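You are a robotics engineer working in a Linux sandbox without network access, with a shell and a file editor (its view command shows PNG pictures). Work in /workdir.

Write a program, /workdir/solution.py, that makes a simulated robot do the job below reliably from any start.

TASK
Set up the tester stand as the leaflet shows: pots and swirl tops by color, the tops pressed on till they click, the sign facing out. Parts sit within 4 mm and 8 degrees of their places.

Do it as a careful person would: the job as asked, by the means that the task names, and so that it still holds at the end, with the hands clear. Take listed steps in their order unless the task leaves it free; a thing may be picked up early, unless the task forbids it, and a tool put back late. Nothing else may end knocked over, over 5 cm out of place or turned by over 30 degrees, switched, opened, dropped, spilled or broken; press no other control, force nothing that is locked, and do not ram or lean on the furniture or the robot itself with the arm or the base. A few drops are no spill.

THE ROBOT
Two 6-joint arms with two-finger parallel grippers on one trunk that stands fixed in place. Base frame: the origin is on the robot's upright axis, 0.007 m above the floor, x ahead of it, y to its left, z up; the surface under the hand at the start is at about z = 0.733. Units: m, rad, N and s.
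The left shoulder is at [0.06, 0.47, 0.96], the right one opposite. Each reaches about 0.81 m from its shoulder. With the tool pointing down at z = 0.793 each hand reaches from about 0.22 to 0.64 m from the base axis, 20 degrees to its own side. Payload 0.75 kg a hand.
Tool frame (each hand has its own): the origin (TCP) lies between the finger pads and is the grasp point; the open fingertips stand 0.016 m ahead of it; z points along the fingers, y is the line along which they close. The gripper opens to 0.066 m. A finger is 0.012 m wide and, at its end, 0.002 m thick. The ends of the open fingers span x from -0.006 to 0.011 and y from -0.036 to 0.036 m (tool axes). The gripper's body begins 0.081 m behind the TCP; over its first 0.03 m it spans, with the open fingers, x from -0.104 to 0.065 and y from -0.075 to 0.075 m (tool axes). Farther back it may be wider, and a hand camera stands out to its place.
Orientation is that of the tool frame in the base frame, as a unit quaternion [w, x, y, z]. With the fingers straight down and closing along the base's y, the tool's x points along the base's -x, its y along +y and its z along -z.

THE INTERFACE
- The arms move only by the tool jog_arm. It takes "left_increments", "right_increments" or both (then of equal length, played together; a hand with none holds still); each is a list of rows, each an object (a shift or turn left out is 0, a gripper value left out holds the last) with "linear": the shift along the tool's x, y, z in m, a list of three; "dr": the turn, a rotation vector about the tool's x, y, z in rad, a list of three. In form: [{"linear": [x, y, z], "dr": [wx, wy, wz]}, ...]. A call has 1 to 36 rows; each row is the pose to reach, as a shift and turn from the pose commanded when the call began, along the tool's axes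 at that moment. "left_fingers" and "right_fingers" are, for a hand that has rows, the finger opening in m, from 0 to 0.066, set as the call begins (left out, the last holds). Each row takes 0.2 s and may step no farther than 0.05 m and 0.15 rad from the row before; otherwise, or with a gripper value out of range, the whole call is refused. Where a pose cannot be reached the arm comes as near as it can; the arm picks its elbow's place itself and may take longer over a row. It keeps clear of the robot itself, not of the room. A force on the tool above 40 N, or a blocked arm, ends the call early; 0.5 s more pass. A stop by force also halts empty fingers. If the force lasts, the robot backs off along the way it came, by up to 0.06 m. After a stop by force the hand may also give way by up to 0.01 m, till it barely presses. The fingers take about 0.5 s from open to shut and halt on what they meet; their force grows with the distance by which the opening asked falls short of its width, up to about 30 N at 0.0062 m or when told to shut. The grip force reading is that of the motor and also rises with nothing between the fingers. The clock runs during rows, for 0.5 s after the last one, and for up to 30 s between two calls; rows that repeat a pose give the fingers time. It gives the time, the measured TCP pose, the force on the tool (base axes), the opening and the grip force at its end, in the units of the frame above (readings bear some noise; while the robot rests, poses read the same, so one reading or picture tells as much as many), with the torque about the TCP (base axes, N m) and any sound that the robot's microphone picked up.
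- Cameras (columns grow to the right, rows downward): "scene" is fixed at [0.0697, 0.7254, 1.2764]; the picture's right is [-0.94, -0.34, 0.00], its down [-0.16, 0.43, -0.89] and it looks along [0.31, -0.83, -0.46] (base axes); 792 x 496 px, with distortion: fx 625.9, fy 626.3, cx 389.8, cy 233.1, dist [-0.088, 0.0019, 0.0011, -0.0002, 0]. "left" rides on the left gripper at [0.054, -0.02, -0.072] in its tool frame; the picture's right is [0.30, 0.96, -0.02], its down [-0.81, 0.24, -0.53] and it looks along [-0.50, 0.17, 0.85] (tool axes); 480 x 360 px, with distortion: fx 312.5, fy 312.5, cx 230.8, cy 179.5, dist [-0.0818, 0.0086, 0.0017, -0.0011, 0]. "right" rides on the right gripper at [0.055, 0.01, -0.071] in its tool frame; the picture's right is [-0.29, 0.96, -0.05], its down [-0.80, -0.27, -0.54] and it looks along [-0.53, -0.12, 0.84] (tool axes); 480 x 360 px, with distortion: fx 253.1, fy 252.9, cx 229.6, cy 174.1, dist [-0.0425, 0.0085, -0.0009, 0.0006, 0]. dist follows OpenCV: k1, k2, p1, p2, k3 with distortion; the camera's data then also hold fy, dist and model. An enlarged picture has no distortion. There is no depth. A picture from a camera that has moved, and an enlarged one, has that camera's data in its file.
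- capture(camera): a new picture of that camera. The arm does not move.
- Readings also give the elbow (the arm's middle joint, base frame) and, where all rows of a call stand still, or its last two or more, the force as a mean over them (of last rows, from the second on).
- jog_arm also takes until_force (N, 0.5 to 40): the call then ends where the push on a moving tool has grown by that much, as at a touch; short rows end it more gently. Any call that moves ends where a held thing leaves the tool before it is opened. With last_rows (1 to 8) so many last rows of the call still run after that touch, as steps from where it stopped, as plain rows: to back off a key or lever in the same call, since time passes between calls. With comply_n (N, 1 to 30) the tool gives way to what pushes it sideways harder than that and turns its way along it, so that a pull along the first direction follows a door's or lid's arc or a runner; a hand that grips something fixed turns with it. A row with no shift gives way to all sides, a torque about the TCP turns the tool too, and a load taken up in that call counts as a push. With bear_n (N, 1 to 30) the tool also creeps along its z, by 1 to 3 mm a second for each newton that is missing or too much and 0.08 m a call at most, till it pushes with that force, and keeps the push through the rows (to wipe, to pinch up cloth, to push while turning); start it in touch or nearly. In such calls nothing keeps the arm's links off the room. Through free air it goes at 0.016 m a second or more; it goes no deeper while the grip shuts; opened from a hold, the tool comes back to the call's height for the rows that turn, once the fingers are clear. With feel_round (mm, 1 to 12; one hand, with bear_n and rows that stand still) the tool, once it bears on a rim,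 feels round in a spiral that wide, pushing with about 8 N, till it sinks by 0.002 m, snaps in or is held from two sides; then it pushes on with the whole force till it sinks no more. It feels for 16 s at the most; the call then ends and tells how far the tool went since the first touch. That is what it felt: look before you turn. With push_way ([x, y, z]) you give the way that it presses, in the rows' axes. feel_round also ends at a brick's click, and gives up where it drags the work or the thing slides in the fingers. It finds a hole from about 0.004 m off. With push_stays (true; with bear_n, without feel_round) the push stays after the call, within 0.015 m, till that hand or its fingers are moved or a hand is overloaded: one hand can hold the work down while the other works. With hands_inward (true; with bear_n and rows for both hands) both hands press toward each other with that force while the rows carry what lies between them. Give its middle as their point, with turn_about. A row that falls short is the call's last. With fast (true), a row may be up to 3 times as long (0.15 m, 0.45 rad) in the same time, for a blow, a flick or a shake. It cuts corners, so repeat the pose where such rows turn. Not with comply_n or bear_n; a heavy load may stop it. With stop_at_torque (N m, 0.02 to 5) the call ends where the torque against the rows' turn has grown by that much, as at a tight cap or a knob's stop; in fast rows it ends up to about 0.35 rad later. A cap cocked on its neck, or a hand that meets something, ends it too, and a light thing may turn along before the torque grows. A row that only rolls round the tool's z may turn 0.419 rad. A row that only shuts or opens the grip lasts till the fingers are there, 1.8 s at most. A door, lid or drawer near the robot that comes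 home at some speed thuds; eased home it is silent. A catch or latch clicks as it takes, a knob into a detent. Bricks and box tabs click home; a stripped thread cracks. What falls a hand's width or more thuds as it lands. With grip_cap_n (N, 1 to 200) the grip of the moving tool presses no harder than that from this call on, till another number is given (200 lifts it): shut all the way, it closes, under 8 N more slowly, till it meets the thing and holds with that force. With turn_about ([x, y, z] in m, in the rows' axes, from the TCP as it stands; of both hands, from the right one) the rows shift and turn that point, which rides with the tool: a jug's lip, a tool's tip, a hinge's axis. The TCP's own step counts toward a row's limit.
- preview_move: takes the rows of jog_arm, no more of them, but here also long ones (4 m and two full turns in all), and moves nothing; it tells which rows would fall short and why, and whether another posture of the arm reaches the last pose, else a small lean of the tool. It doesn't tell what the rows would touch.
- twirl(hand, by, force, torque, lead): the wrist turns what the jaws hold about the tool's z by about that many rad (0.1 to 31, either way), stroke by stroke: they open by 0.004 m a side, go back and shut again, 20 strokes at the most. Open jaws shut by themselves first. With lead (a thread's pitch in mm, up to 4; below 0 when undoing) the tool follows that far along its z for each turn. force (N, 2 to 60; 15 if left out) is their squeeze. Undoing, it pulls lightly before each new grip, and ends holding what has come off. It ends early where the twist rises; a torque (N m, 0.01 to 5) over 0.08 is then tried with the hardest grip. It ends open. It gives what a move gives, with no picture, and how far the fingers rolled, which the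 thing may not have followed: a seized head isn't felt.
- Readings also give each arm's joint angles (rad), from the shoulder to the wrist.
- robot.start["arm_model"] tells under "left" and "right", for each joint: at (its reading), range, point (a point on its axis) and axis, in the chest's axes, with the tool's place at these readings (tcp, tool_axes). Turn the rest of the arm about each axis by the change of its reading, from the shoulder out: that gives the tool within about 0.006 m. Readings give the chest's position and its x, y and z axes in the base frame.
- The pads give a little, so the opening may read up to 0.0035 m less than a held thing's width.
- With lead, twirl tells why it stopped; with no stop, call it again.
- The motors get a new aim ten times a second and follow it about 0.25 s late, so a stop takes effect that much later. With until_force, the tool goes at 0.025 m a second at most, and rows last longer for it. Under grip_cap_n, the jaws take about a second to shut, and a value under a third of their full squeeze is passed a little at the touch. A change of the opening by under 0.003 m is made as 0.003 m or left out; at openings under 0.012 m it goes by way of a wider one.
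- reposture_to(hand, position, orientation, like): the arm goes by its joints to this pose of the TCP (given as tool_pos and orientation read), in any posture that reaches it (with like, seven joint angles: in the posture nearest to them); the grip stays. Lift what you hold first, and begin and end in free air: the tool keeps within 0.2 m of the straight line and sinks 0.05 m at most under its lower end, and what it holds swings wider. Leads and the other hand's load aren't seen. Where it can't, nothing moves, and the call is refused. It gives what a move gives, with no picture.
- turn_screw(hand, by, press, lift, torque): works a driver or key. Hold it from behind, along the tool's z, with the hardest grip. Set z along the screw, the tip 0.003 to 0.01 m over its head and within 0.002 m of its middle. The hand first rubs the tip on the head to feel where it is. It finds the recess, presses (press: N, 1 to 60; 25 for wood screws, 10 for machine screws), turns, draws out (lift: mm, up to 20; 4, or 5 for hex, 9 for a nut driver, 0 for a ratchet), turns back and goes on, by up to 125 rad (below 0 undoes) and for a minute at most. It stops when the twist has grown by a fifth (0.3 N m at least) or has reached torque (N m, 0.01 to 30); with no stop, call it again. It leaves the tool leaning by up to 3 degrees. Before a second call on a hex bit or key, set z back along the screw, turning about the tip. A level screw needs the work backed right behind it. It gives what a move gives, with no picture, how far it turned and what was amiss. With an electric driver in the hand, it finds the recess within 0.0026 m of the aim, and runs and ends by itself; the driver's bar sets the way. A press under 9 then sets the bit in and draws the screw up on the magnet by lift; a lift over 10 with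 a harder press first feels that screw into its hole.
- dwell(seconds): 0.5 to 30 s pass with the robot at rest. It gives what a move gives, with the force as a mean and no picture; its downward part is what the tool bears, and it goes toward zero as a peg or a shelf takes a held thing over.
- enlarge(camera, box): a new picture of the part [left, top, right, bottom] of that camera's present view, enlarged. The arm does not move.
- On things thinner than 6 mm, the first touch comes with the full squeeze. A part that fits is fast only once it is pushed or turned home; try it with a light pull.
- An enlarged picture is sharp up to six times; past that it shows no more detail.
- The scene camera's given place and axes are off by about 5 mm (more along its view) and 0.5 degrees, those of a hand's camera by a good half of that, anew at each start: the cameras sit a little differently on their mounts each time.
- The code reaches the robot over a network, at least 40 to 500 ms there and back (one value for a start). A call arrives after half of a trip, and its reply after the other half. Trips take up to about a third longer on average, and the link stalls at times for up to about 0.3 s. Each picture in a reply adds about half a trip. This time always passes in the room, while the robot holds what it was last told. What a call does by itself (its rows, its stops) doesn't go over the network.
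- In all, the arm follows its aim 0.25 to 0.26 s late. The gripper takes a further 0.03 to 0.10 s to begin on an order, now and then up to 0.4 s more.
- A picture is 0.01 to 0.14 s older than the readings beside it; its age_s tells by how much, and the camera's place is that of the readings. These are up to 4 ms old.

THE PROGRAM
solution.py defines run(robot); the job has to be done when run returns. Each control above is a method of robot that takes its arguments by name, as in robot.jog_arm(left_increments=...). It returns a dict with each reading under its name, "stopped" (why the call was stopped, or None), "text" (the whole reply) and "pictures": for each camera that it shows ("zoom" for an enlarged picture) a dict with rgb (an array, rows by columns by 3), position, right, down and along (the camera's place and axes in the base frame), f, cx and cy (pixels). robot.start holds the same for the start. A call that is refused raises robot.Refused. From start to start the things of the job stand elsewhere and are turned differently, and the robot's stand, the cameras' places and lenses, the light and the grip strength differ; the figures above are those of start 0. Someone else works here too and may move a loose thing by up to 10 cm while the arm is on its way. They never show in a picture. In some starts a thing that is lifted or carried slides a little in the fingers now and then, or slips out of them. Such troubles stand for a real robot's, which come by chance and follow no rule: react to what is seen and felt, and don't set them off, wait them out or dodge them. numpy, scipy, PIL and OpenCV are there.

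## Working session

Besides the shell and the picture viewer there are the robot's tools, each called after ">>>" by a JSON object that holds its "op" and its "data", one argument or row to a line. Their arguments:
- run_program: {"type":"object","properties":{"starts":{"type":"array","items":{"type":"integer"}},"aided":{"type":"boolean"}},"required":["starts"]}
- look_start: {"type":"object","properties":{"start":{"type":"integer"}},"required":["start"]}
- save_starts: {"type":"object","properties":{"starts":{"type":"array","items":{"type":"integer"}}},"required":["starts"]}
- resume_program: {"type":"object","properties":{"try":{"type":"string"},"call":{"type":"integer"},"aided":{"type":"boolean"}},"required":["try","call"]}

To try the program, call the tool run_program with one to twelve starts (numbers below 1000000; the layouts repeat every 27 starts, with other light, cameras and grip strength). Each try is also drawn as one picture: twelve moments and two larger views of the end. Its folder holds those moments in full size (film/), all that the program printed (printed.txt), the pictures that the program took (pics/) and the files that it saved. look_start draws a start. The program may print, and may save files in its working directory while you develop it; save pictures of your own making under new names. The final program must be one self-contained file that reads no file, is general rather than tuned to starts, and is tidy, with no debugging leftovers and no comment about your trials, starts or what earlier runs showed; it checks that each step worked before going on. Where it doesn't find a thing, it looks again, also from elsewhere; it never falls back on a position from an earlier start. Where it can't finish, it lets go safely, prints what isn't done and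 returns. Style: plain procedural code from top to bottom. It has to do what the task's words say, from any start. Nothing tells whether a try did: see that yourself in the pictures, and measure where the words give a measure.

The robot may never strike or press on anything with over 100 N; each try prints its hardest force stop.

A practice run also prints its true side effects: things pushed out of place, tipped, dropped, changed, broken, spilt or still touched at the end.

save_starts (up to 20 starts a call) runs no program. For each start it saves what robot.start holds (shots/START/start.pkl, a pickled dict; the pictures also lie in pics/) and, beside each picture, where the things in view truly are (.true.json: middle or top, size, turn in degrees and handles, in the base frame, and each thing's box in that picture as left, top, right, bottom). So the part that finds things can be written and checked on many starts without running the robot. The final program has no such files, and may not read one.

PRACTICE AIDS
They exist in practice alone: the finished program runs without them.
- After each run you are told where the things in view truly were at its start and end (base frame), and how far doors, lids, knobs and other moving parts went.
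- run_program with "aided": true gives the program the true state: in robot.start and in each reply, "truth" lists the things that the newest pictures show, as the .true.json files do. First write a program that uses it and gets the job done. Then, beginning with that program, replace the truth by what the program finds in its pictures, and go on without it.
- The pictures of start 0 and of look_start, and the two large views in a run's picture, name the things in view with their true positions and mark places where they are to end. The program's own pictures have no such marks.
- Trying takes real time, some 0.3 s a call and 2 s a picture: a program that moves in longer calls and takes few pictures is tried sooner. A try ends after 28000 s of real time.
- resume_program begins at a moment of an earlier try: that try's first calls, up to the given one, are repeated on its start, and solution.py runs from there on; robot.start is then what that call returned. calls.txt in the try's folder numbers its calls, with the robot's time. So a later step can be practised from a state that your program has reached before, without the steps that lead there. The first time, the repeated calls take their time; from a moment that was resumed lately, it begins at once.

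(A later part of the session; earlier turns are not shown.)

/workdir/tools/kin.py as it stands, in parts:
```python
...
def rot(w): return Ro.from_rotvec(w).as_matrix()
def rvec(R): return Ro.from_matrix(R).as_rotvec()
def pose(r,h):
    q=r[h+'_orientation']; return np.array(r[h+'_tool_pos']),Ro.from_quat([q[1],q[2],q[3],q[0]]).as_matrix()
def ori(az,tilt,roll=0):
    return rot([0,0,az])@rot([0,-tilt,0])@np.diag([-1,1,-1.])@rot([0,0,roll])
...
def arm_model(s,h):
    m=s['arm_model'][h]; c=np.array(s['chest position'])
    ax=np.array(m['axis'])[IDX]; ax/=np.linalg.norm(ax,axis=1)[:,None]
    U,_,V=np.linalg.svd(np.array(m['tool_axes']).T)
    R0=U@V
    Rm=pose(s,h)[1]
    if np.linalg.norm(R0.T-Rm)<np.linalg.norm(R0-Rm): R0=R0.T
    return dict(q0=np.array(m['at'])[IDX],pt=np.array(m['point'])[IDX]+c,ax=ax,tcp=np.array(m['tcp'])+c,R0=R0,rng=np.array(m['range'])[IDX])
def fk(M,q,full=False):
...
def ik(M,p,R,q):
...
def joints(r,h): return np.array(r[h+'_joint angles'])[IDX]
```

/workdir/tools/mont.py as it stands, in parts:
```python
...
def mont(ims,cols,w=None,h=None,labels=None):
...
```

View /workdir/tmp/m.png

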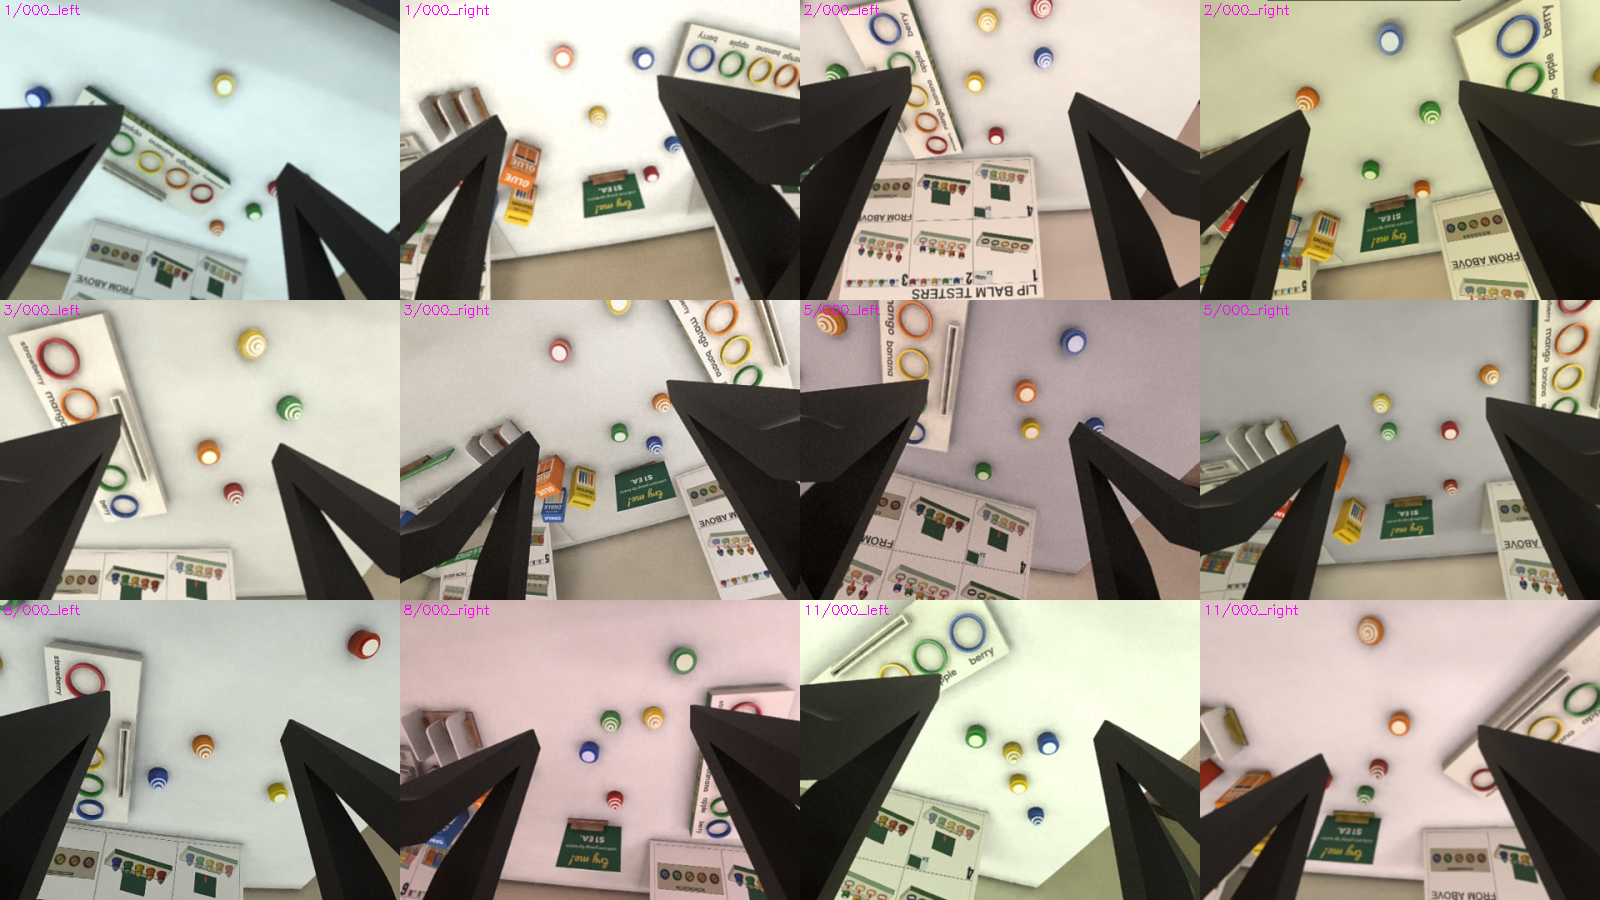

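```bash
cd /workdir; cat > tools/vis0.py <<'E'
import numpy as np, cv2
from kin import *
HUE=np.radians([1,25,48,118,-134]); HW=np.radians([14,13,15,32,40])
def view_of(pic):
    rgb=pic['rgb']; f=pic['f']; fy=pic.get('fy',f)
    K=np.array([[f,0,pic['cx']],[0,fy,pic['cy']],[0,0,1]])
    if pic.get('dist') is not None: rgb=cv2.undistort(rgb,K,np.array(pic['dist'],float))
    im=rgb.astype(np.float32); px=im[::4,::4].reshape(-1,3); lo=px.min(1)
    w=np.median(px[lo>=np.percentile(lo,70)],0)
    im=im/w
    a=im[...,0]-.5*(im[...,1]+im[...,2]); b=.866*(im[...,1]-im[...,2])
    ch=np.hypot(a,b); hue=np.arctan2(cv2.GaussianBlur(b,(0,0),1.0),cv2.GaussianBlur(a,(0,0),1.0))
    chan=[]
    for h,hw in zip(HUE,HW):
        d=np.abs((hue-h+np.pi)%(2*np.pi)-np.pi)
        chan.append((np.maximum(a*np.cos(h)+b*np.sin(h),0)*np.clip(3-2*d/hw,0,1)).astype(np.float32))
    dark=((im.max(2)<0.3)&(ch<0.06)).astype(np.uint8)
    dark=cv2.dilate(cv2.morphologyEx(dark,cv2.MORPH_OPEN,np.ones((5,5),np.uint8)),np.ones((9,9),np.uint8))
    U,_,V=np.linalg.svd(np.array([pic['right'],pic['down'],pic['along']]).T)
    return dict(rgb=rgb,im=im,chan=chan,dark=dark,F=np.array([f,fy]),c=np.array([pic['cx'],pic['cy']]),C=np.array(pic['position'],float),R=U@V)
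def proj(v,X):
    Y=(X-v['C'])@v['R']; return Y[:,:2]/np.maximum(Y[:,2:],1e-3)*v['F']+v['c'],Y[:,2]
N=40; ANG=np.arange(N)*2*np.pi/N; CIR=np.c_[np.cos(ANG),np.sin(ANG),np.zeros(N)]
def circ(c,r,z): return CIR*r+[c[0],c[1],z]
def hull_samples(uv,idx,step=3):
    h=idx[cv2.convexHull(uv[idx].astype(np.float32),returnPoints=False)[:,0]]
    h2=np.roll(h,-1); d=uv[h2]-uv[h]; L=np.linalg.norm(d,axis=1)+1e-9; cum=np.r_[0,np.cumsum(L)]
    s=np.arange(0,cum[-1],max(step,cum[-1]/120)); k=np.searchsorted(cum,s,'right')-1
    n=np.c_[d[k,1],-d[k,0]]/L[k,None]
    if np.sum(n*(uv[h[k]]-uv[h].mean(0)))<0:n=-n
    return h,h[k],h2[k],(s-cum[k])/L[k],n
def samp(img,P,near=False):
    P=P.astype(np.float32); sh=P.shape[:-1]; P=P.reshape(sh[0],-1,2)
    return cv2.remap(img,P[...,0],P[...,1],cv2.INTER_NEAREST if near else cv2.INTER_LINEAR).reshape(sh)
def find_edges(img,uv,n,L):
    t=np.arange(-L-4,L+4.01,0.5); p=samp(img,uv[:,None]+t[None,:,None]*n[:,None])
    sc=(p[:,5:-11]-2*p[:,12:-4])*(1-0.4*np.abs(t[8:-8])/L)
    k=sc.argmax(1)+8; best=sc.max(1)
    g=np.maximum(p[:,:-1]-p[:,1:],0); tm=t[:-1]+.25; e=t[k]
    for _ in range(3):
        w=g*np.clip(2.5-np.abs(tm-e[:,None]),0,1); e=(w*tm).sum(1)/(w.sum(1)+1e-9)
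    return e,best
def fill(m,poly,val): cv2.fillConvexPoly(m,np.round(poly*8).astype(np.int32),int(val),8,3)
E
cat > tools/ba.py <<'E'
import sys; sys.path.insert(0,'tools')
from vis0 import *
np.set_printoptions(linewidth=200,suppress=True,precision=2)
GN=dict(pitch=52,ry=-5,H=24,rh=8,ri=18.5,ro=22,pr=17,ph=19,nr=13,nh=23,dr=10.5,dh=25,tr=17,th=10,t2=16.3,bias=0)
COL=['red','orange','yellow','green','blue']
def verts(x,s,z0):
    g={k:v*s/1000 for k,v in zip(GN,x)}; n=len(GN); sx,sy,yaw=x[n:n+3]; o=x[n+3:].reshape(10,2)/1000
    u=np.array([np.cos(yaw/100),np.sin(yaw/100)]); w=np.array([-u[1],u[0]]); V=[]
    for c in range(5):
        p=np.array([sx,sy])/1000+u*g['pitch']*(c-2)+w*g['ry']
        V+=[circ(p,g[r],z0+g['H']+z) for r in('ro','ri') for z in(0,g['rh'])]
        p=o[c]; V+=[circ(p,g['pr'],z0),circ(p,g['pr'],z0+g['ph']),circ(p,g['nr'],z0+g['ph']),circ(p,g['nr'],z0+g['nh']),circ(p,g['dr'],z0+g['dh'])]
        p=o[c+5]; V+=[circ(p,g['tr'],z0),circ(p,g['tr'],z0+g['th']),circ(p,g['t2'],z0+.014*s),circ(p,.013*s,z0+.025*s),circ(p,.004*s,z0+.036*s)]
    return np.vstack(V)
def I(c,*k): return np.concatenate([np.arange(N)+(c*14+j)*N for j in k])
def slotbox(x,s,z0):
    n=len(GN); sx,sy,yaw=x[n:n+3]; R=rot([0,0,yaw/100])
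    return np.array([[a,b,c] for a in(-.064,.064) for b in(.033,.047) for c in(.024,.044)])*s@R.T+[sx/1000,sy/1000,z0],R
def render(v,V,slot):
    uv,z=proj(v,V); Hh,W=v['dark'].shape; lab=np.zeros((Hh,W),np.uint8); F=[]; items=[]
    for c in range(5):
        for kind,ks in(('ring',(0,1,2,3)),('pot',(4,5,6,7,8)),('top',(9,10,11,12,13))):
            i=I(c,*ks)
            if z[i].min()<0.02 or uv[i,0].max()<0 or uv[i,1].max()<0 or uv[i,0].min()>W or uv[i,1].min()>Hh: continue
            items.append((np.linalg.norm(V[i].mean(0)[:2]-v['C'][:2]),c,kind))
    for _,c,kind in sorted(items,reverse=True):
        if kind=='ring':
            o=hull_samples(uv,I(c,0,1)); a=hull_samples(uv,I(c,2)); b=hull_samples(uv,I(c,3))
            fill(lab,uv[o[0]],c+1); ar,pl=cv2.intersectConvexConvex(uv[a[0]].astype(np.float32),uv[b[0]].astype(np.float32))
            if ar>1: fill(lab,pl[:,0],0)
            F+=[(c,o,1),(c,a,-1),(c,b,-1)]
        elif kind=='pot':
            o=hull_samples(uv,I(c,4,5)); a=hull_samples(uv,I(c,6,7,8)); b=hull_samples(uv,I(c,8))
            fill(lab,uv[o[0]],c+1); fill(lab,uv[a[0]],c+1); fill(lab,uv[b[0]],0); F+=[(c,o,1),(c,b,-1)]
        else:
            o=hull_samples(uv,I(c,9,10,11)); a=hull_samples(uv,I(c,11,12,13))
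            fill(lab,uv[o[0]],c+1); fill(lab,uv[a[0]],9); F+=[(c,o,1)]
    su,sz=proj(v,slot[0])
    if sz.min()>0.01:
        m=np.zeros_like(lab); fill(m,cv2.convexHull(su.astype(np.float32))[:,0],1)
        if (v['C']-slot[0].mean(0))@slot[1][:,1]>0: lab[m>0]=9
    return lab,F
def measure(v,V,slot,L):
    lab,F=render(v,V,slot); out=[]; Hh,W=lab.shape
    for c,(h,i,j,t,n),sg in F:
        n=n*sg; X=V[i]*(1-t[:,None])+V[j]*t[:,None]; uv,_=proj(v,X)
        ok=(samp(lab,uv-2.5*n,1)==c+1)&(samp(lab,uv-1.3*n,1)==c+1)&(samp(lab,uv+1.6*n,1)==0)&(samp(lab,uv+3*n,1)==0)
        e,sc=find_edges(v['chan'][c],uv,n,L); m=uv+e[:,None]*n
        ok&=(sc>0.06)&(samp(v['dark'],m,1)==0)&(samp(v['dark'],uv,1)==0)&(m>5).all(1)&(m<[W-6,Hh-6]).all(1)&(uv>3).all(1)&(uv<[W-4,Hh-4]).all(1)
        out.append((i[ok],j[ok],t[ok],n[ok],m[ok]))
    return [np.concatenate(a) for a in zip(*out)]
def lin(v,V,me):
    i,j,t,n,m=me; X=V[i]*(1-t[:,None])+V[j]*t[:,None]; uv,z=proj(v,X); Y=(X-v['C'])@v['R']
    r=np.sum(n*(m-uv),1); nf=n*v['F']; g=np.c_[nf/z[:,None],-(nf*Y[:,:2]).sum(1)/z**2]@v['R'].T
    return r,g,-np.c_[g,np.cross(X-v['C'],g)]
def coarse(v,V,slot,S=70):
    w=dict(v); w['c']=v['c']+S; Hh,W=v['dark'].shape; w['dark']=np.zeros((Hh+2*S,W+2*S),np.uint8)
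    lab,_=render(w,V,slot); sc=0
    for c in range(5):
        sc=sc+cv2.matchTemplate(cv2.GaussianBlur((lab==c+1).astype(np.float32),(0,0),3),np.minimum(v['chan'][c],.2),cv2.TM_CCORR)
    y,x=np.unravel_index(sc.argmax(),sc.shape); d=(S-np.array([x,y]))/v['F']
    v['R']=v['R']@rot(0.85*np.array([d[1],-d[0],0]))
def track(v,V,slot,Ls):
    for L in Ls:
        me=measure(v,V,slot,L)
        for _ in range(2):
            r,g,J=lin(v,V,me); w=1/(1+(r/(L/5))**2)
            d=np.linalg.solve(J.T@(J*w[:,None])+np.diag([1e5]*3+[1e4]*3)*L,J.T@(w*r)); v['C']=v['C']+d[:3]; v['R']=rot(d[3:])@v['R']
    return me,r
def draw(v,V,me):
    im=cv2.resize(v['rgb'][...,::-1],None,fx=2,fy=2); i,j,t,n,m=me; uv,_=proj(v,V[i]*(1-t[:,None])+V[j]*t[:,None])
    for a in uv: cv2.circle(im,tuple(np.round(a*2+.5).astype(int)),1,(255,0,255),-1)
    return im
if __name__=='__main__':
  from mont import mont
  for d in sys.argv[1:]:
    s,log=pickle.load(open(d+'/log.pkl','rb')); T={t['name']:t for t in s['truth']}
    st=T['tester stand']; sc=st['size'][0]/.3; z0=st['foot_top_z'][0]
    x0=np.r_[list(GN.values()),np.array(st['centre'][:2])*1000,np.radians(st['yaw'])*100,np.ravel([T[c+k]['centre'][:2] for k in(' tester pot',' swirl top') for c in COL])*1000]
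    sig=np.r_[[5]*(len(GN)-1),1,.3,.3,1,[.3]*20]; x=x0.copy(); views=[]
    V=verts(x,sc,z0); slot=slotbox(x,sc,z0)
    for l in log:
        if l[0]!='cap':continue
        v=view_of(l[3]['pictures'][l[1]]); v['h']=l[1]; v['rd']=l[2]; v['C0']=v['C'].copy(); v['R0']=v['R'].copy()
        try:
            coarse(v,V,slot); coarse(v,V,slot,30); me,r=track(v,V,slot,[14,14,10,10,7,7,5,5,4])
        except Exception as e: print(e); continue
        if len(r)>150 and np.median(np.abs(r))<1.5: views.append(v)
    for it in range(7):
        V=verts(x,sc,z0); slot=slotbox(x,sc,z0); dV=np.stack([(verts(x+0.01*e,sc,z0)-V)/0.01 for e in np.eye(len(x))],2)
        A=np.diag(1/sig**2)*10; b=A@(x0-x); rs=[]
        for v in views:
            me,r=track(v,V,slot,[6,5] if it<3 else [3,3]); r,g,J=lin(v,V,me); i,j,t,n,m=me
            G=np.einsum('ni,nik->nk',g,dV[i]*(1-t[:,None,None])+dV[j]*t[:,None,None]); G[:,len(GN)-1]=1; r=r-x[len(GN)-1]
            w=1/(1+(r/(1.5 if it<3 else .6))**2); JW=J.T*w; S=np.linalg.solve(JW@J+np.eye(6),np.c_[JW@G,JW@r]); GJ=(G.T*w)@J
            A+=(G.T*w)@G-GJ@S[:,:-1]; b+=(G.T*w)@r-GJ@S[:,-1]; rs.append(np.median(np.abs(r))); v['me']=me; v['cov']=np.linalg.inv(JW@J+np.eye(6)); v['res']=rs[-1]
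        x+=np.linalg.solve(A,b)
    print(d,len(views),'res',np.percentile(rs,[50,90,100]),' '.join(f'{k}={a:.2f}' for k,a in zip(GN,x)),'\n',(x-x0)[len(GN):])
    cv2.imwrite('tmp/m.png',mont([draw(v,V,v['me']) for v in views[3::9]],2))
    pickle.dump((s,x,[{k:v[k] for k in('h','rd','C','R','C0','R0','cov','res')} for v in views]),open(d+'/ba.pkl','wb'))
E
time python3 tools/ba.py runs/004_start8 runs/004_start5 runs/004_start0
```

```text
Traceback (most recent call last):
  File "/workdir/tools/ba.py", line 93, in <module>
    me,r=track(v,V,slot,[6,5] if it<3 else [3,3]); r,g,J=lin(v,V,me); i,j,t,n,m=me
         ~~~~~^^^^^^^^^^^^^^^^^^^^^^^^^^^^^^^^^^^
  File "/workdir/tools/ba.py", line 65, in track
    me=measure(v,V,slot,L)
  File "/workdir/tools/ba.py", line 44, in measure
    lab,F=render(v,V,slot); out=[]; Hh,W=lab.shape
          ~~~~~~^^^^^^^^^^
  File "/workdir/tools/ba.py", line 28, in render
    o=hull_samples(uv,I(c,0,1)); a=hull_samples(uv,I(c,2)); b=hull_samples(uv,I(c,3))
  File "/workdir/tools/vis0.py", line 29, in hull_samples
    n=np.c_[d[k,1],-d[k,0]]/L[k,None]
            ~^^^^^
IndexError: index 42 is out of bounds for axis 0 with size 42

real	0m7.635s
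user	0m7.317s
sys	0m0.561s
```

View /workdir/tmp/m.png

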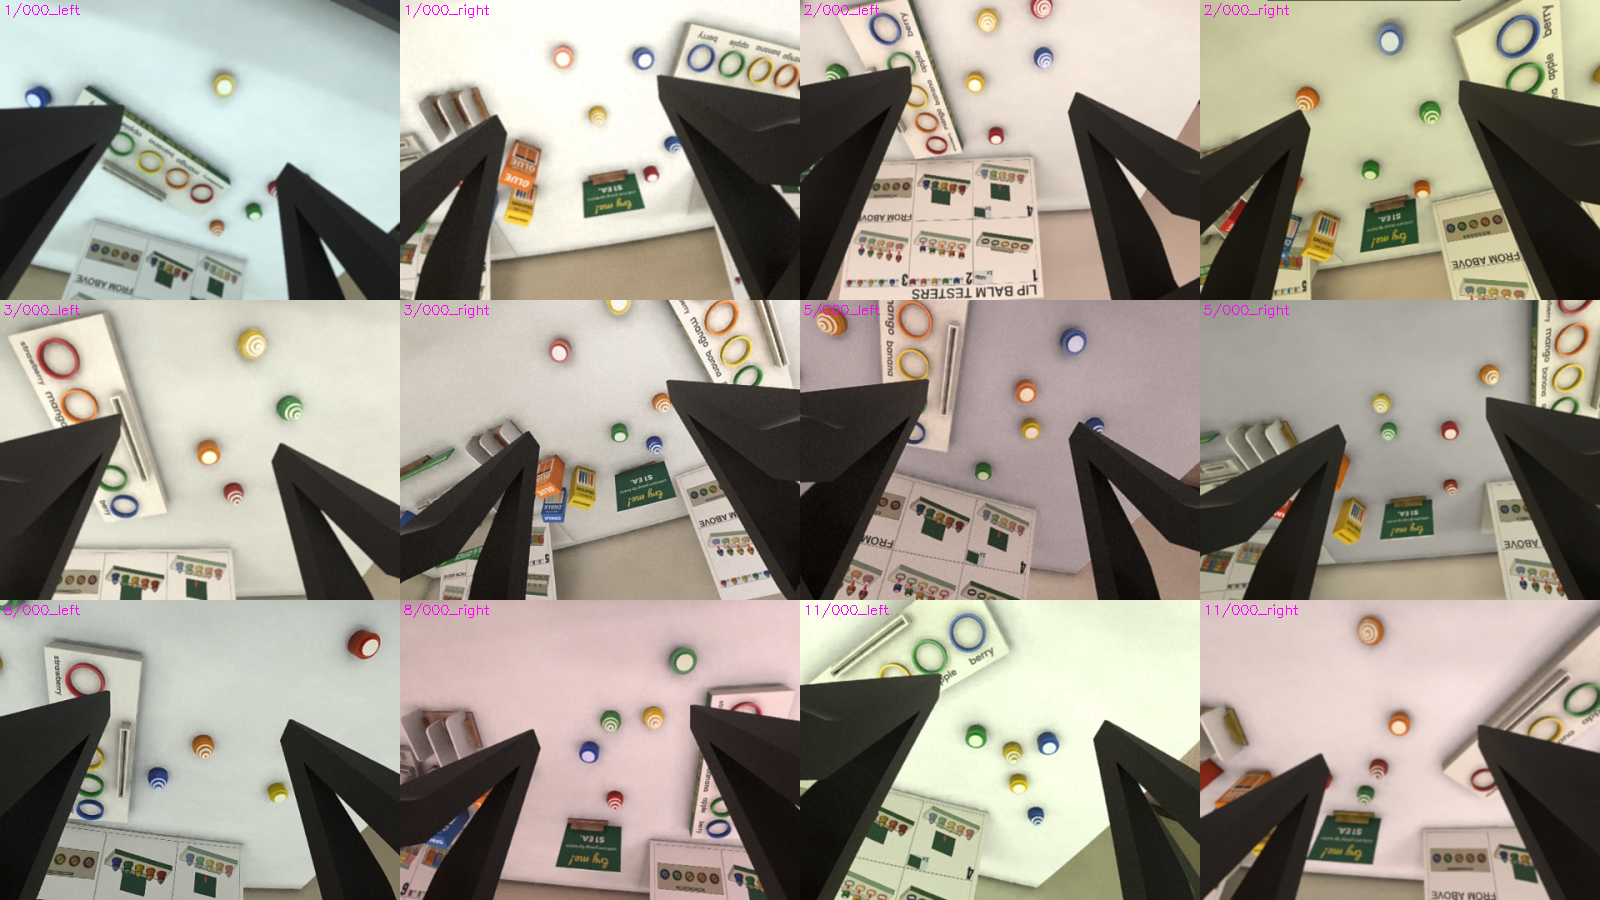

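```bash
cd /workdir; sed -i 's/s=np.arange(0,cum\[-1\],/s=np.arange(0,cum[-1]*0.9999,/' tools/vis0.py; time python3 tools/ba.py runs/004_start8 runs/004_start5 runs/004_start0; python3 -c "
import cv2; m=cv2.imread('tmp/m.png'); cv2.imwrite('tmp/m.png',cv2.resize(m[:1440],None,fx=.75,fy=.75,interpolation=cv2.INTER_AREA))"
```

```text
runs/004_start8 48 res [0.2  0.25 0.3 ] pitch=57.94 ry=-8.12 H=26.11 rh=8.00 ri=18.69 ro=22.30 pr=16.64 ph=20.51 nr=13.00 nh=23.00 dr=9.81 dh=24.32 tr=16.61 th=10.00 t2=16.30 bias=-0.25 
 [ 0.1  -0.01 -0.13 -0.03  0.01  0.   -0.03  0.    0.08 -0.09 -0.    0.04  0.03 -0.17 -0.14 -0.17 -0.08  0.13  0.14  0.09  0.04  0.09 -0.03]
runs/004_start5 48 res [0.28 0.36 0.45] pitch=58.07 ry=-7.94 H=27.23 rh=5.11 ri=18.29 ro=22.33 pr=16.24 ph=19.80 nr=13.00 nh=23.00 dr=10.33 dh=23.55 tr=16.32 th=10.00 t2=16.30 bias=0.18 
 [ 0.15  0.    0.47  0.04  0.14  0.06 -0.05  0.   -0.1   0.04  0.16  0.04  0.   -0.05 -0.01 -0.22 -0.1   0.01  0.04 -0.01 -0.09 -0.07  0.01]
runs/004_start0 50 res [0.28 0.38 0.6 ] pitch=57.81 ry=-8.12 H=26.83 rh=5.17 ri=18.23 ro=22.30 pr=16.25 ph=19.67 nr=13.00 nh=23.00 dr=10.49 dh=23.44 tr=15.88 th=10.00 t2=16.28 bias=0.11 
 [ 0.    0.13  0.34  0.04 -0.    0.07 -0.   -0.05  0.04 -0.1  -0.   -0.07 -0.1  -0.14 -0.04  0.02 -0.06  0.01  0.02 -0.01 -0.02  0.22  0.03]
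real	0m35.128s
user	0m35.450s
sys	0m0.641s
```

View /workdir/tmp/m.png

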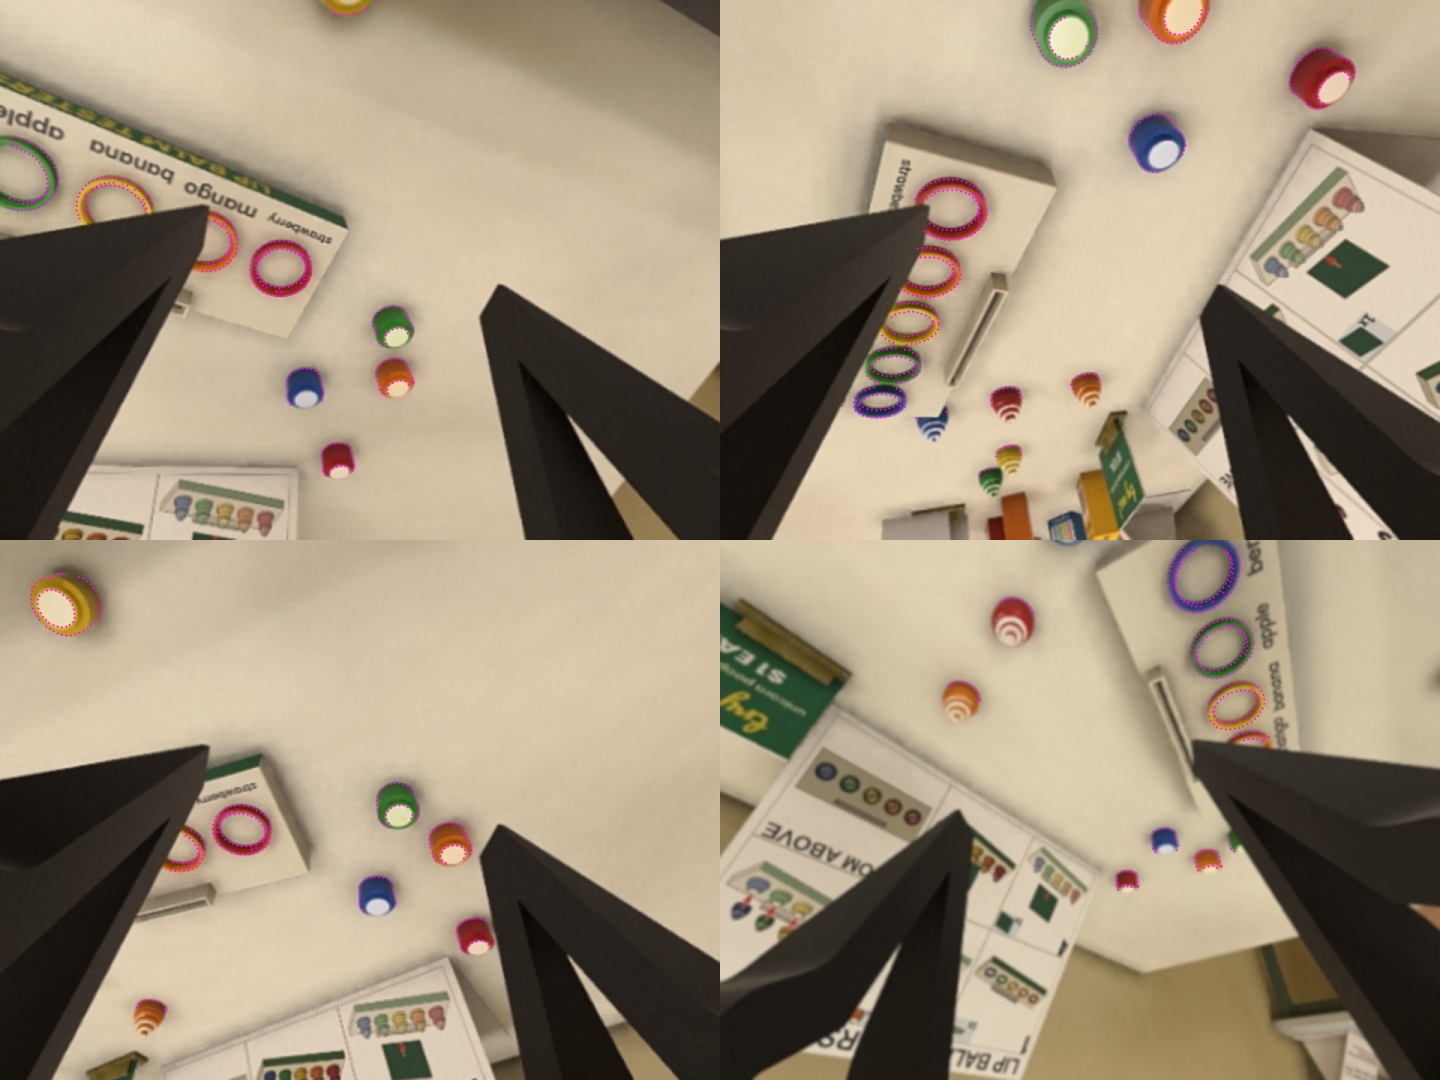

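```bash
cd /workdir; cat > tools/kfit.py <<'E'
import sys; sys.path.insert(0,'tools')
from kin import *
np.set_printoptions(linewidth=220,suppress=True,precision=1)
for d in sys.argv[1:]:
    s,x,views=pickle.load(open(d+'/ba.pkl','rb'))
    for h in('left','right'):
        M=arm_model(s,h); print(d,h); rows=[]
        for v in views:
            if v['h']!=h: continue
            q=ik(M,*pose(v['rd'],h),joints(v['rd'],h)); p,R,J,P,A=fk(M,q,True)
            dR=v['R']@v['R0'].T; pt=v['C']+dR@(p-v['C0']); e=np.r_[pt-p,rvec(dR)]
            rows.append(np.r_[q*57.3,e[:3]*1000,e[3:]*57.3,np.linalg.solve(J,e)*57.3,np.sqrt(np.diag(v['cov'])[3:].max())*57.3])
        rows=np.array(rows); print(rows[np.argsort(rows[:,1])][::3])
E
python3 tools/kfit.py runs/004_start0 runs/004_start8
```

```text
runs/004_start0 left
[[ 37.6 -17.6 128.5   0.4  50.6  -0.5   0.6   0.9   0.4   0.9  -0.4   0.1   0.5   0.1  -0.2  -1.5   0.4   1.2   0.2]
 [ 52.2  -3.1 129.8   0.3  31.9 -61.   -0.1  -3.    0.1   1.1  -1.1  -0.2   1.3   0.4  -0.6  -3.3   0.3   3.3   0.1]
 [ 37.5   0.7 126.6   0.7  38.6  -0.5   0.2   0.1   0.6   0.7  -0.3  -0.2   0.4   0.   -0.2  -1.1   0.4   0.9   0.2]
 [ 49.1  10.8  96.2  -0.1  85.1  14.2   2.1   0.1  -0.1   1.2  -0.8   0.2   0.4   0.5  -0.6  -1.3   0.5   1.    0.2]
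 [ 46.3  16.7  97.5   0.2  64.    0.2   0.6   0.6  -0.1   0.7  -0.8   0.    0.4   0.   -0.   -1.2   0.    0.9   0.1]
 [ 56.4  22.   76.7  -0.   89.6  61.1   0.5   0.    0.2   0.8  -0.9   0.4   0.4   0.1  -0.2  -1.1   0.2   1.    0.2]
 [ 34.2  29.3  67.8   0.5  81.4  -0.5  -1.3   2.6  -0.5   0.6  -1.    0.4   0.3  -0.9   1.6  -1.1  -1.2   0.8   0.2]
 [ 47.7  34.   75.5   0.1  51.4   0.3  -1.2   0.9  -1.6   0.3  -1.   -0.    0.4  -0.4   1.2  -1.3  -1.2   0.9   0.2]
 [ 45.7  47.7  52.3   0.3  90.7 -60.8   1.1  -1.2  -0.2   1.5  -1.1   0.3   0.6   0.8  -1.4  -1.6   1.    1.2   0.1]]
runs/004_start0 right
[[ 54.6  -1.1 127.1  -0.9  40.7   0.9   0.5  -6.1   0.4  -0.4   1.1  -3.1  -0.7  -0.4   0.2   0.1   1.2   2.4   0.1]
 [ 62.3   5.  103.9  -0.9  56.2 -23.5   1.7  -6.2   0.3  -0.6   1.   -3.2  -0.6  -0.3   0.1  -0.    1.2   2.7   0.1]
 [ 45.7  15.5 108.4  -0.3  30.2  -0.5  -0.5  -5.2  -0.3   0.1   1.6  -2.9  -0.4  -0.3   0.1   0.1   1.2   2.7   0.1]
 [ 41.5  20.   80.9  -0.4  61.2 -34.1   1.5  -5.7   0.8  -0.    1.4  -2.9  -0.6   0.1  -0.5   0.2   1.5   2.4   0.2]
 [ 43.1  25.3  86.7  -0.2  62.7 -62.3   3.4  -5.    2.   -0.6   0.8  -3.1  -0.7   0.3  -1.   -0.1   1.7   2.4   0.1]
 [ 57.2  32.9  73.9  -0.3  78.   -0.    1.1  -5.1   2.6  -1.1   0.2  -3.3  -0.3  -0.2  -0.2  -0.2   1.4   3.    0.1]
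 [ 38.2  35.9  53.9   0.  103.7 -47.6   4.9  -4.1   3.7  -1.4   0.7  -3.   -0.7   1.7  -3.5  -0.1   3.2   2.3   0.3]
 [ 59.8  42.   49.6  -0.5 102.4  -0.4   2.5  -4.5   3.3  -1.4  -0.1  -3.2  -0.5   0.4  -1.1  -0.1   1.9   2.8   0.2]
 [ 42.8  52.5  39.1  -0.2  86.1  -0.3  -0.2  -5.7   3.4  -0.6   0.8  -3.1  -0.4  -0.3  -0.1  -0.    1.3   2.7   0.3]]
runs/004_start8 left
[[ 36.1 -27.6 141.7   0.5  36.7 -54.6   3.    3.3  -1.6   2.5  -0.3  -0.9   0.3   0.9  -0.7  -2.7   1.1   0.6   0.1]
 [ 49.8 -16.3 129.3   0.2  39.4  -0.3   1.6   3.5  -3.5   2.6  -0.7  -0.9   0.5   0.7  -0.4  -2.8   1.3   0.8   0.1]
 [ 54.7   0.9 130.   -1.   21.3   1.    1.2   3.1  -4.5   2.3  -0.6  -1.4   0.1   0.8  -0.5  -2.6   1.3   0.4   0.1]
 [ 40.8   5.5 110.5   0.4  54.9 -40.    3.2   4.   -1.1   2.7  -0.5  -1.    0.4   0.8  -1.   -2.7   1.5   0.6   0.1]
 [ 45.5  13.9 104.5   0.2  47.5  22.1  -0.2   5.6  -2.4   2.3  -0.2  -1.3   0.1   0.3  -0.2  -1.9   1.4  -0.2   0.1]
 [ 40.2  20.2  79.9   0.8  67.7   0.2   1.4   5.3  -1.6   2.7  -0.2  -0.6   0.2   0.6  -0.9  -2.2   1.8   0.1   0.2]
 [ 42.9  33.7  78.2   0.3  45.9  -0.3   0.2   3.7  -3.5   2.4  -0.2  -1.    0.3   0.6  -0.7  -2.2   1.6   0.1   0.2]
 [ 34.5  48.7  43.7   0.6  84.3  -0.2   0.3   6.4  -1.7   2.3   0.2  -0.4   0.1   0.6  -0.9  -1.8   1.7  -0.2   0.4]]
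runs/004_start8 right
[[ 46.6 -10.3 120.2   0.5  50.5  -0.9  -2.2  -3.    3.6  -0.4  -0.3   2.7  -0.4  -0.9   0.2   0.7   0.8  -3.6   0.1]
 [ 51.4  -4.7 111.5   0.   51.2  -0.1  -1.8  -2.7   3.5  -0.4  -0.4   2.7  -0.3  -0.7   0.1   0.8   0.7  -3.6   0.1]
 [ 60.8   2.  133.9   1.5   5.4  52.9  -2.   -4.7   4.7  -0.8  -1.4   2.   -0.1  -1.5   0.8   0.4   0.8  -3.1   0.1]
 [ 29.6  12.3 101.    0.4  60.4 -33.2  -1.4  -1.7   5.4  -0.    0.3   2.9  -0.4  -0.6  -0.3   0.6   1.2  -3.5   0.1]
 [ 30.1  21.6  99.6   1.   43.3  -0.6  -1.6  -1.4   4.5  -0.4  -0.1   2.9  -0.2  -0.7   0.2   0.6   0.7  -3.5   0.2]
 [ 54.5  25.8  80.3   0.2  59.2  14.6  -0.6  -2.2   5.3  -0.2  -0.1   2.9  -0.3  -0.6  -0.    0.8   0.8  -3.5   0.1]
 [ 46.1  28.6  71.6   0.2  65.8   0.2   0.1  -2.1   5.1  -0.2   0.2   3.   -0.5  -0.3  -0.5   0.9   1.1  -3.7   0.1]
 [ 40.3  34.5  58.9   0.3 100.4  -0.6   1.3   0.5   4.9   1.    0.9   2.9  -0.3   0.3  -1.5   0.6   1.3  -3.3   0.1]
 [ 35.2  40.5  50.7   0.5 106.6  -0.6   1.6   0.7   4.6   1.3   0.9   2.9  -0.3   0.5  -1.7   0.6   1.3  -3.3   0.3]]
```

```bash
cd /workdir; python3 - <<'E'
import re
s=open('tools/vis0.py').read()
s=s.replace("return dict(rgb=rgb,im=im,","return dict(rgb=rgb,im=im,lo=im.min(2),hi=im.max(2),")
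a=s.index('def find_edges'); b=s.index('def fill')
s=s[:a]+'''def find_edges(v,c,uv,n,L):
    t=np.arange(-L-4,L+4.01,0.5); P=uv[:,None]+t[None,:,None]*n[:,None]
    ch=samp(v['chan'][c],P); p=ch/(samp(v['hi'],P)+.25)
    q=0.5*ch-samp(v['lo'],P)
    sc=(p[:,5:-11]-2*p[:,12:-4])*(1-0.4*np.abs(t[8:-8])/L)
    k=sc.argmax(1)+8; best=sc.max(1)
    g=np.maximum(q[:,:-1]-q[:,1:],0)**2; tm=t[:-1]+.25; e=t[k]
    for _ in range(3):
        w=g*np.clip(2.5-np.abs(tm-e[:,None]),0,1); e=(w*tm).sum(1)/(w.sum(1)+1e-9)
    return e,best
'''+s[b:]
open('tools/vis0.py','w').write(s)
s=open('tools/ba.py').read()
s=s.replace("find_edges(v['chan'][c],","find_edges(v,c,").replace("pitch=52,ry=-5,H=24","pitch=58,ry=-8,H=26").replace("ph=19","ph=20")
open('tools/ba.py','w').write(s)
E
python3 tools/ba.py runs/004_start8 runs/004_start5 runs/004_start0 | grep res
cat > tools/kfit.py <<'E'
import sys; sys.path.insert(0,'tools')
from kin import *
np.set_printoptions(linewidth=220,suppress=True,precision=2)
def gtorque(P,A,p,R):
    coms=[(0.5*(P[1]+P[2]),0.8,1),(0.5*(P[2]+P[4]),0.75,2),(P[4]+0.06*R[:,2],0.2,4),(p-0.1*R[:,2]-0.01*R[:,0],0.6,5)]
    return np.array([sum(A[j]@np.cross(c-P[j],[0,0,-9.8*m]) for c,m,k in coms if k>=j) for j in range(6)])
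for d in sys.argv[1:]:
    s,x,views=pickle.load(open(d+'/ba.pkl','rb'))
    for h in('left','right'):
      M=arm_model(s,h); print(d,h)
      for mode in (0,1,2):
        rows=[]; prev=None
        sig=np.r_[[.01,.01,.01,.03,.03,.05],[.003]*3,[.005]*3,np.array([1e-6,.003,.005,.03,.03,.1])*(1 if mode>0 else 1e-4),[.005 if mode>1 else 1e-7]*6,[.0005]*3,[.002]*3]
        A_=np.diag(1/sig**2); b=0
        for v in views:
            if v['h']!=h: continue
            q=ik(M,*pose(v['rd'],h),joints(v['rd'],h)); p,R,J,P,A=fk(M,q,True)
            dR=v['R']@v['R0'].T; e=np.r_[v['C']-v['C0'],rvec(dR)]
            Jc=np.vstack([np.cross(A,v['C0']-P).T,A.T]); dq=np.sign(q-prev)*(np.abs(q-prev)>.03) if prev is not None else q*0; prev=q
            W0=np.eye(6); W0[:3,3:]=np.cross(np.eye(3),v['C0']-[.45,0,.74]).T
            G=np.c_[Jc,np.kron(np.eye(2),R),Jc*gtorque(P,A,p,R),Jc*dq,W0]
            W=np.linalg.inv(v['cov']*.5+np.diag([1e-4**2]*3+[5e-4**2]*3)); A_+=G.T@W@G; b=b+G.T@W@e; rows.append((G,e,W,v,q))
        k=np.linalg.solve(A_,b); r=np.array([e-G@k for G,e,W,v,q in rows]); chi=[a@w[2]@a for a,w in zip(r,rows)]
        at=np.array([a[:3]+np.cross(a[3:],w[3]['R'][:,2]*.25) for a,w in zip(r,rows)])
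        print(' mode',mode,'chi',np.median(chi).round(1),'rms@.25',at.std(0)*1000,r[:,3:].std(0)*57.3,'off',k[:6]*57.3,'cam',k[6:9]*1000,k[9:12]*57.3)
        if mode: print('      comp',k[13:18]*1000,'lash',k[18:24]*1000)
E
python3 tools/kfit.py runs/004_start0 runs/004_start8 runs/004_start5
```

```text
runs/004_start8 51 res [0.19 0.26 0.33] pitch=57.93 ry=-8.15 H=25.93 rh=7.72 ri=18.28 ro=22.39 pr=16.71 ph=20.65 nr=13.00 nh=23.00 dr=10.41 dh=24.96 tr=16.76 th=9.99 t2=16.30 bias=-0.26 
runs/004_start5 52 res [0.21 0.27 0.32] pitch=58.07 ry=-8.01 H=26.39 rh=5.46 ri=17.97 ro=22.50 pr=16.30 ph=20.59 nr=13.00 nh=23.00 dr=10.68 dh=24.25 tr=16.60 th=9.99 t2=16.30 bias=0.04 
runs/004_start0 52 res [0.19 0.31 0.43] pitch=57.88 ry=-8.01 H=26.05 rh=6.18 ri=17.95 ro=22.51 pr=16.56 ph=20.12 nr=13.00 nh=23.00 dr=10.53 dh=24.17 tr=16.44 th=10.00 t2=16.80 bias=-0.13 
runs/004_start0 left
 mode 0 chi 5.0 rms@.25 [0.24 0.12 0.3 ] [0.1  0.17 0.03] off [ 0.43  0.36 -0.46 -1.25  0.27  0.77] cam [ 0.31  1.32 -1.86] [ 0.03  0.15 -0.03]
 mode 1 chi 4.5 rms@.25 [0.24 0.12 0.3 ] [0.08 0.16 0.03] off [ 0.44  0.65 -0.67 -1.26  0.18  0.77] cam [ 0.44  1.3  -2.53] [ 0.03  0.15 -0.03]
      comp [-0.37  0.89 -6.98 -3.96 18.09] lash [-0. -0. -0.  0. -0.  0.]
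 mode 2 chi 4.2 rms@.25 [0.23 0.12 0.3 ] [0.09 0.16 0.03] off [ 0.44  0.64 -0.62 -1.27  0.15  0.76] cam [ 0.47  1.27 -2.57] [ 0.04  0.15 -0.03]
      comp [-0.38  0.75 -9.07 -4.   16.23] lash [-0.01 -0.22 -0.27  0.   -0.04  0.36]
runs/004_start0 right
 mode 0 chi 4.0 rms@.25 [0.23 0.16 0.27] [0.06 0.13 0.04] off [-0.25 -0.01  0.02  0.02  0.94  3.21] cam [ 2.62 -1.01 -3.3 ] [-0.01  0.06  0.03]
 mode 1 chi 3.4 rms@.25 [0.22 0.16 0.27] [0.05 0.12 0.04] off [-0.24  0.29 -0.19  0.02  0.91  3.21] cam [ 2.71 -0.98 -4.31] [0.   0.05 0.03]
      comp [-0.35  0.76 -2.65 -5.3  18.69] lash [-0.  0. -0.  0.  0.  0.]
 mode 2 chi 3.4 rms@.25 [0.23 0.15 0.27] [0.05 0.12 0.04] off [-0.24  0.35 -0.2   0.02  0.89  3.22] cam [ 2.77 -0.98 -4.38] [-0.    0.05  0.03]
      comp [-0.43  0.7  -5.31 -5.25 -3.73] lash [-0.13  0.02  0.01  0.    0.08  0.34]
runs/004_start8 left
 mode 0 chi 4.5 rms@.25 [0.31 0.25 0.35] [0.08 0.11 0.06] off [ 0.46  0.28 -0.41 -2.01  1.49  0.43] cam [ 2.02  2.23 -0.08] [-0.21  0.17 -0.02]
 mode 1 chi 5.3 rms@.25 [0.3  0.26 0.32] [0.08 0.12 0.06] off [ 0.46  0.28 -0.3  -2.02  1.45  0.43] cam [1.94 2.27 0.51] [-0.2   0.17 -0.02]
      comp [-0.01 -0.78 -4.65  3.4  -9.04] lash [-0. -0. -0. -0.  0. -0.]
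 mode 2 chi 5.3 rms@.25 [0.3  0.26 0.33] [0.08 0.12 0.05] off [ 0.47  0.29 -0.3  -2.01  1.42  0.44] cam [1.88 2.26 0.67] [-0.2   0.18 -0.02]
      comp [-0.04 -0.82 -3.36  4.25  4.39] lash [-0.22 -0.06 -0.04 -0.08  0.08 -0.53]
runs/004_start8 right
 mode 0 chi 2.6 rms@.25 [0.25 0.19 0.28] [0.06 0.05 0.04] off [-0.25 -0.3   0.52  0.32 -0.22 -3.09] cam [ 0.47  1.31 -5.46] [-0.12 -0.1  -0.04]
 mode 1 chi 2.8 rms@.25 [0.24 0.19 0.26] [0.06 0.05 0.04] off [-0.25 -0.27  0.62  0.32 -0.22 -3.1 ] cam [ 0.53  1.38 -5.61] [-0.12 -0.08 -0.03]
      comp [-0.02 -0.68 -8.91 -0.32  3.49] lash [-0. -0.  0.  0. -0. -0.]
 mode 2 chi 2.8 rms@.25 [0.24 0.19 0.27] [0.06 0.05 0.04] off [-0.25 -0.27  0.61  0.32 -0.22 -3.1 ] cam [ 0.53  1.37 -5.61] [-0.12 -0.09 -0.03]
      comp [-0.01 -0.63 -7.85 -0.38  6.13] lash [-0.01 -0.03 -0.05  0.   -0.1  -0.09]
runs/004_start5 left
 mode 0 chi 2.6 rms@.25 [0.2  0.16 0.22] [0.05 0.08 0.03] off [ 0.05  0.09 -0.17  0.48 -0.58  1.49] cam [ 0.34 -1.79 -2.1 ] [0.19 0.05 0.  ]
 mode 1 chi 2.3 rms@.25 [0.19 0.16 0.22] [0.05 0.08 0.03] off [ 0.04  0.12 -0.22  0.48 -0.57  1.49] cam [ 0.39 -1.8  -2.53] [0.19 0.04 0.  ]
      comp [-0.03  0.22  2.56 -2.18 17.73] lash [ 0. -0.  0.  0.  0.  0.]
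 mode 2 chi 2.2 rms@.25 [0.2  0.15 0.22] [0.05 0.08 0.03] off [ 0.04  0.11 -0.21  0.48 -0.58  1.48] cam [ 0.42 -1.81 -2.52] [0.19 0.04 0.  ]
      comp [-0.    0.21  0.28 -1.91 12.08] lash [ 0.05 -0.01  0.06  0.    0.1   0.2 ]
runs/004_start5 right
 mode 0 chi 4.0 rms@.25 [0.17 0.12 0.23] [0.16 0.14 0.05] off [-0.38  0.08 -0.01  0.91  0.15 -1.33] cam [ 0.23  0.21 -0.92] [ 0.11 -0.15 -0.02]
 mode 1 chi 3.8 rms@.25 [0.17 0.12 0.23] [0.15 0.14 0.05] off [-0.39  0.28 -0.06  0.91  0.18 -1.33] cam [ 0.31  0.25 -1.63] [ 0.11 -0.18 -0.02]
      comp [-0.18 -0.13  3.37 -3.22 -9.08] lash [-0.  0. -0.  0.  0. -0.]
 mode 2 chi 3.8 rms@.25 [0.18 0.11 0.22] [0.15 0.14 0.05] off [-0.39  0.29 -0.06  0.91  0.17 -1.33] cam [ 0.32  0.24 -1.61] [ 0.11 -0.18 -0.02]
      comp [-0.22 -0.14  2.06 -2.95 -5.07] lash [-0.07  0.04 -0.01  0.    0.03 -0.03]
```

```bash
cd /workdir
cat tools/kin.py > solution.py; cat >> solution.py <<'E'
def run(robot):
    s=robot.start
    M={h:arm_model(s,h) for h in('left','right')}
    cmd={h:pose(s,h) for h in('left','right')}
    qc={h:ik(M[h],*cmd[h],joints(s,h)) for h in cmd}
    log=[]; out=open('out.txt','w')
    def play(h,poses,**k):
        p0,R0=cmd[h]
        rows=[{'linear':list(R0.T@(p-p0)),'dr':list(rvec(R0.T@R))} for p,R in poses]
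        r=robot.jog_arm(**{h+'_increments':rows},**k)
        cmd[h]=poses[-1]; qc[h]=ik(M[h],*poses[-1],joints(r,h))
        return r
    def go(h,p,R,hold=0,**k):
        p0,R0=cmd[h]; d=np.array(p)-p0; w=rvec(R0.T@R)
        n=int(max(np.linalg.norm(d)/0.03,np.linalg.norm(w)/0.12))+1
        P=[(p0+d*(i+1)/n,R0@rot(w*(i+1)/n)) for i in range(n)]
        return play(h,P+P[-1:]*hold,**k)
    def cap(h,box=None):
        d=robot.dwell(seconds=1)
        r=robot.capture(camera=h) if box is None else robot.enlarge(camera=h,box=box); log.append(('cap',h,d,r))
    rng=np.random.default_rng(0)
    T={t['name']:t for t in s['truth']}
    c=np.array(T['tester stand']['centre'])
    for w in(0.066,0.034,0.0):
        for h in cmd:
            go(h,*cmd[h],hold=4,**{h+'_fingers':w}); cap(h)
    for h in cmd: go(h,*cmd[h],hold=4,**{h+'_fingers':0.066})
    h='left'
    go('right',[0.33,-0.42,1.0],ori(0,0))
    sg=np.array([.8,1,-1,1,1,1])
    VAR={'A':[a*(-1)**i for i,a in enumerate(np.linspace(15,0,12))],'B':[a*(-1)**i for i,a in enumerate(np.linspace(28,0,12))],
         'C':[a*(-1)**i for i,a in enumerate(np.linspace(18,6,20))]+[0],'D':[a*(-1)**(i//2) for i,a in enumerate(np.linspace(11,3,20))]+[0]}
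    for name,amps in VAR.items():
        for p in([.40,.08,.85],[.45,.12,.84],[.47,.03,.86]):
            p=np.array(p); R=ori(np.arctan2(p[1]-.47,p[0]-.06),0.4)
            r=go(h,p,R); qt=qc[h].copy()
            q=qt.copy()
            for it in range(3):
                r=play(h,[fk(M[h],q+sg*a/1000) for a in amps]); pm,Rm=pose(r,h); qm=ik(M[h],pm,Rm,qt)
                print(name,it,np.round(ori(-.8,0).T@(pm-p)*1000,1),np.round((qm-q)*1000,1),r[h+'_wrist_force'],file=out)
                q=q+qt-qm
    az=np.arctan2(c[1]-.47,c[0]-.06); u=np.array([np.cos(az),np.sin(az),0])
    for back,z,t,ro in((.06,.10,.25,0),(.07,.07,.55,0),(.08,.09,.3,.7),(.08,.09,.3,-.7)):
        go(h,c-back*u+[0,0,z],ori(az,t,ro)); cap(h); cap(h,[120,10,360,190])
    go('left',[0.36,0.10,1.0],ori(0,0))
    go('right',[0.36,-0.12,1.0],ori(1.57,1.0)); cap('right')
    go('left',[0.36,0.10,1.0],ori(1.57,0)); cap('right')
    go('left',[0.36,0.10,1.0],ori(1.57,0),hold=4,left_fingers=0.034); cap('right')
    pickle.dump((s,log),open('log.pkl','wb')); out.close()
E
```

```text
(no output)
```

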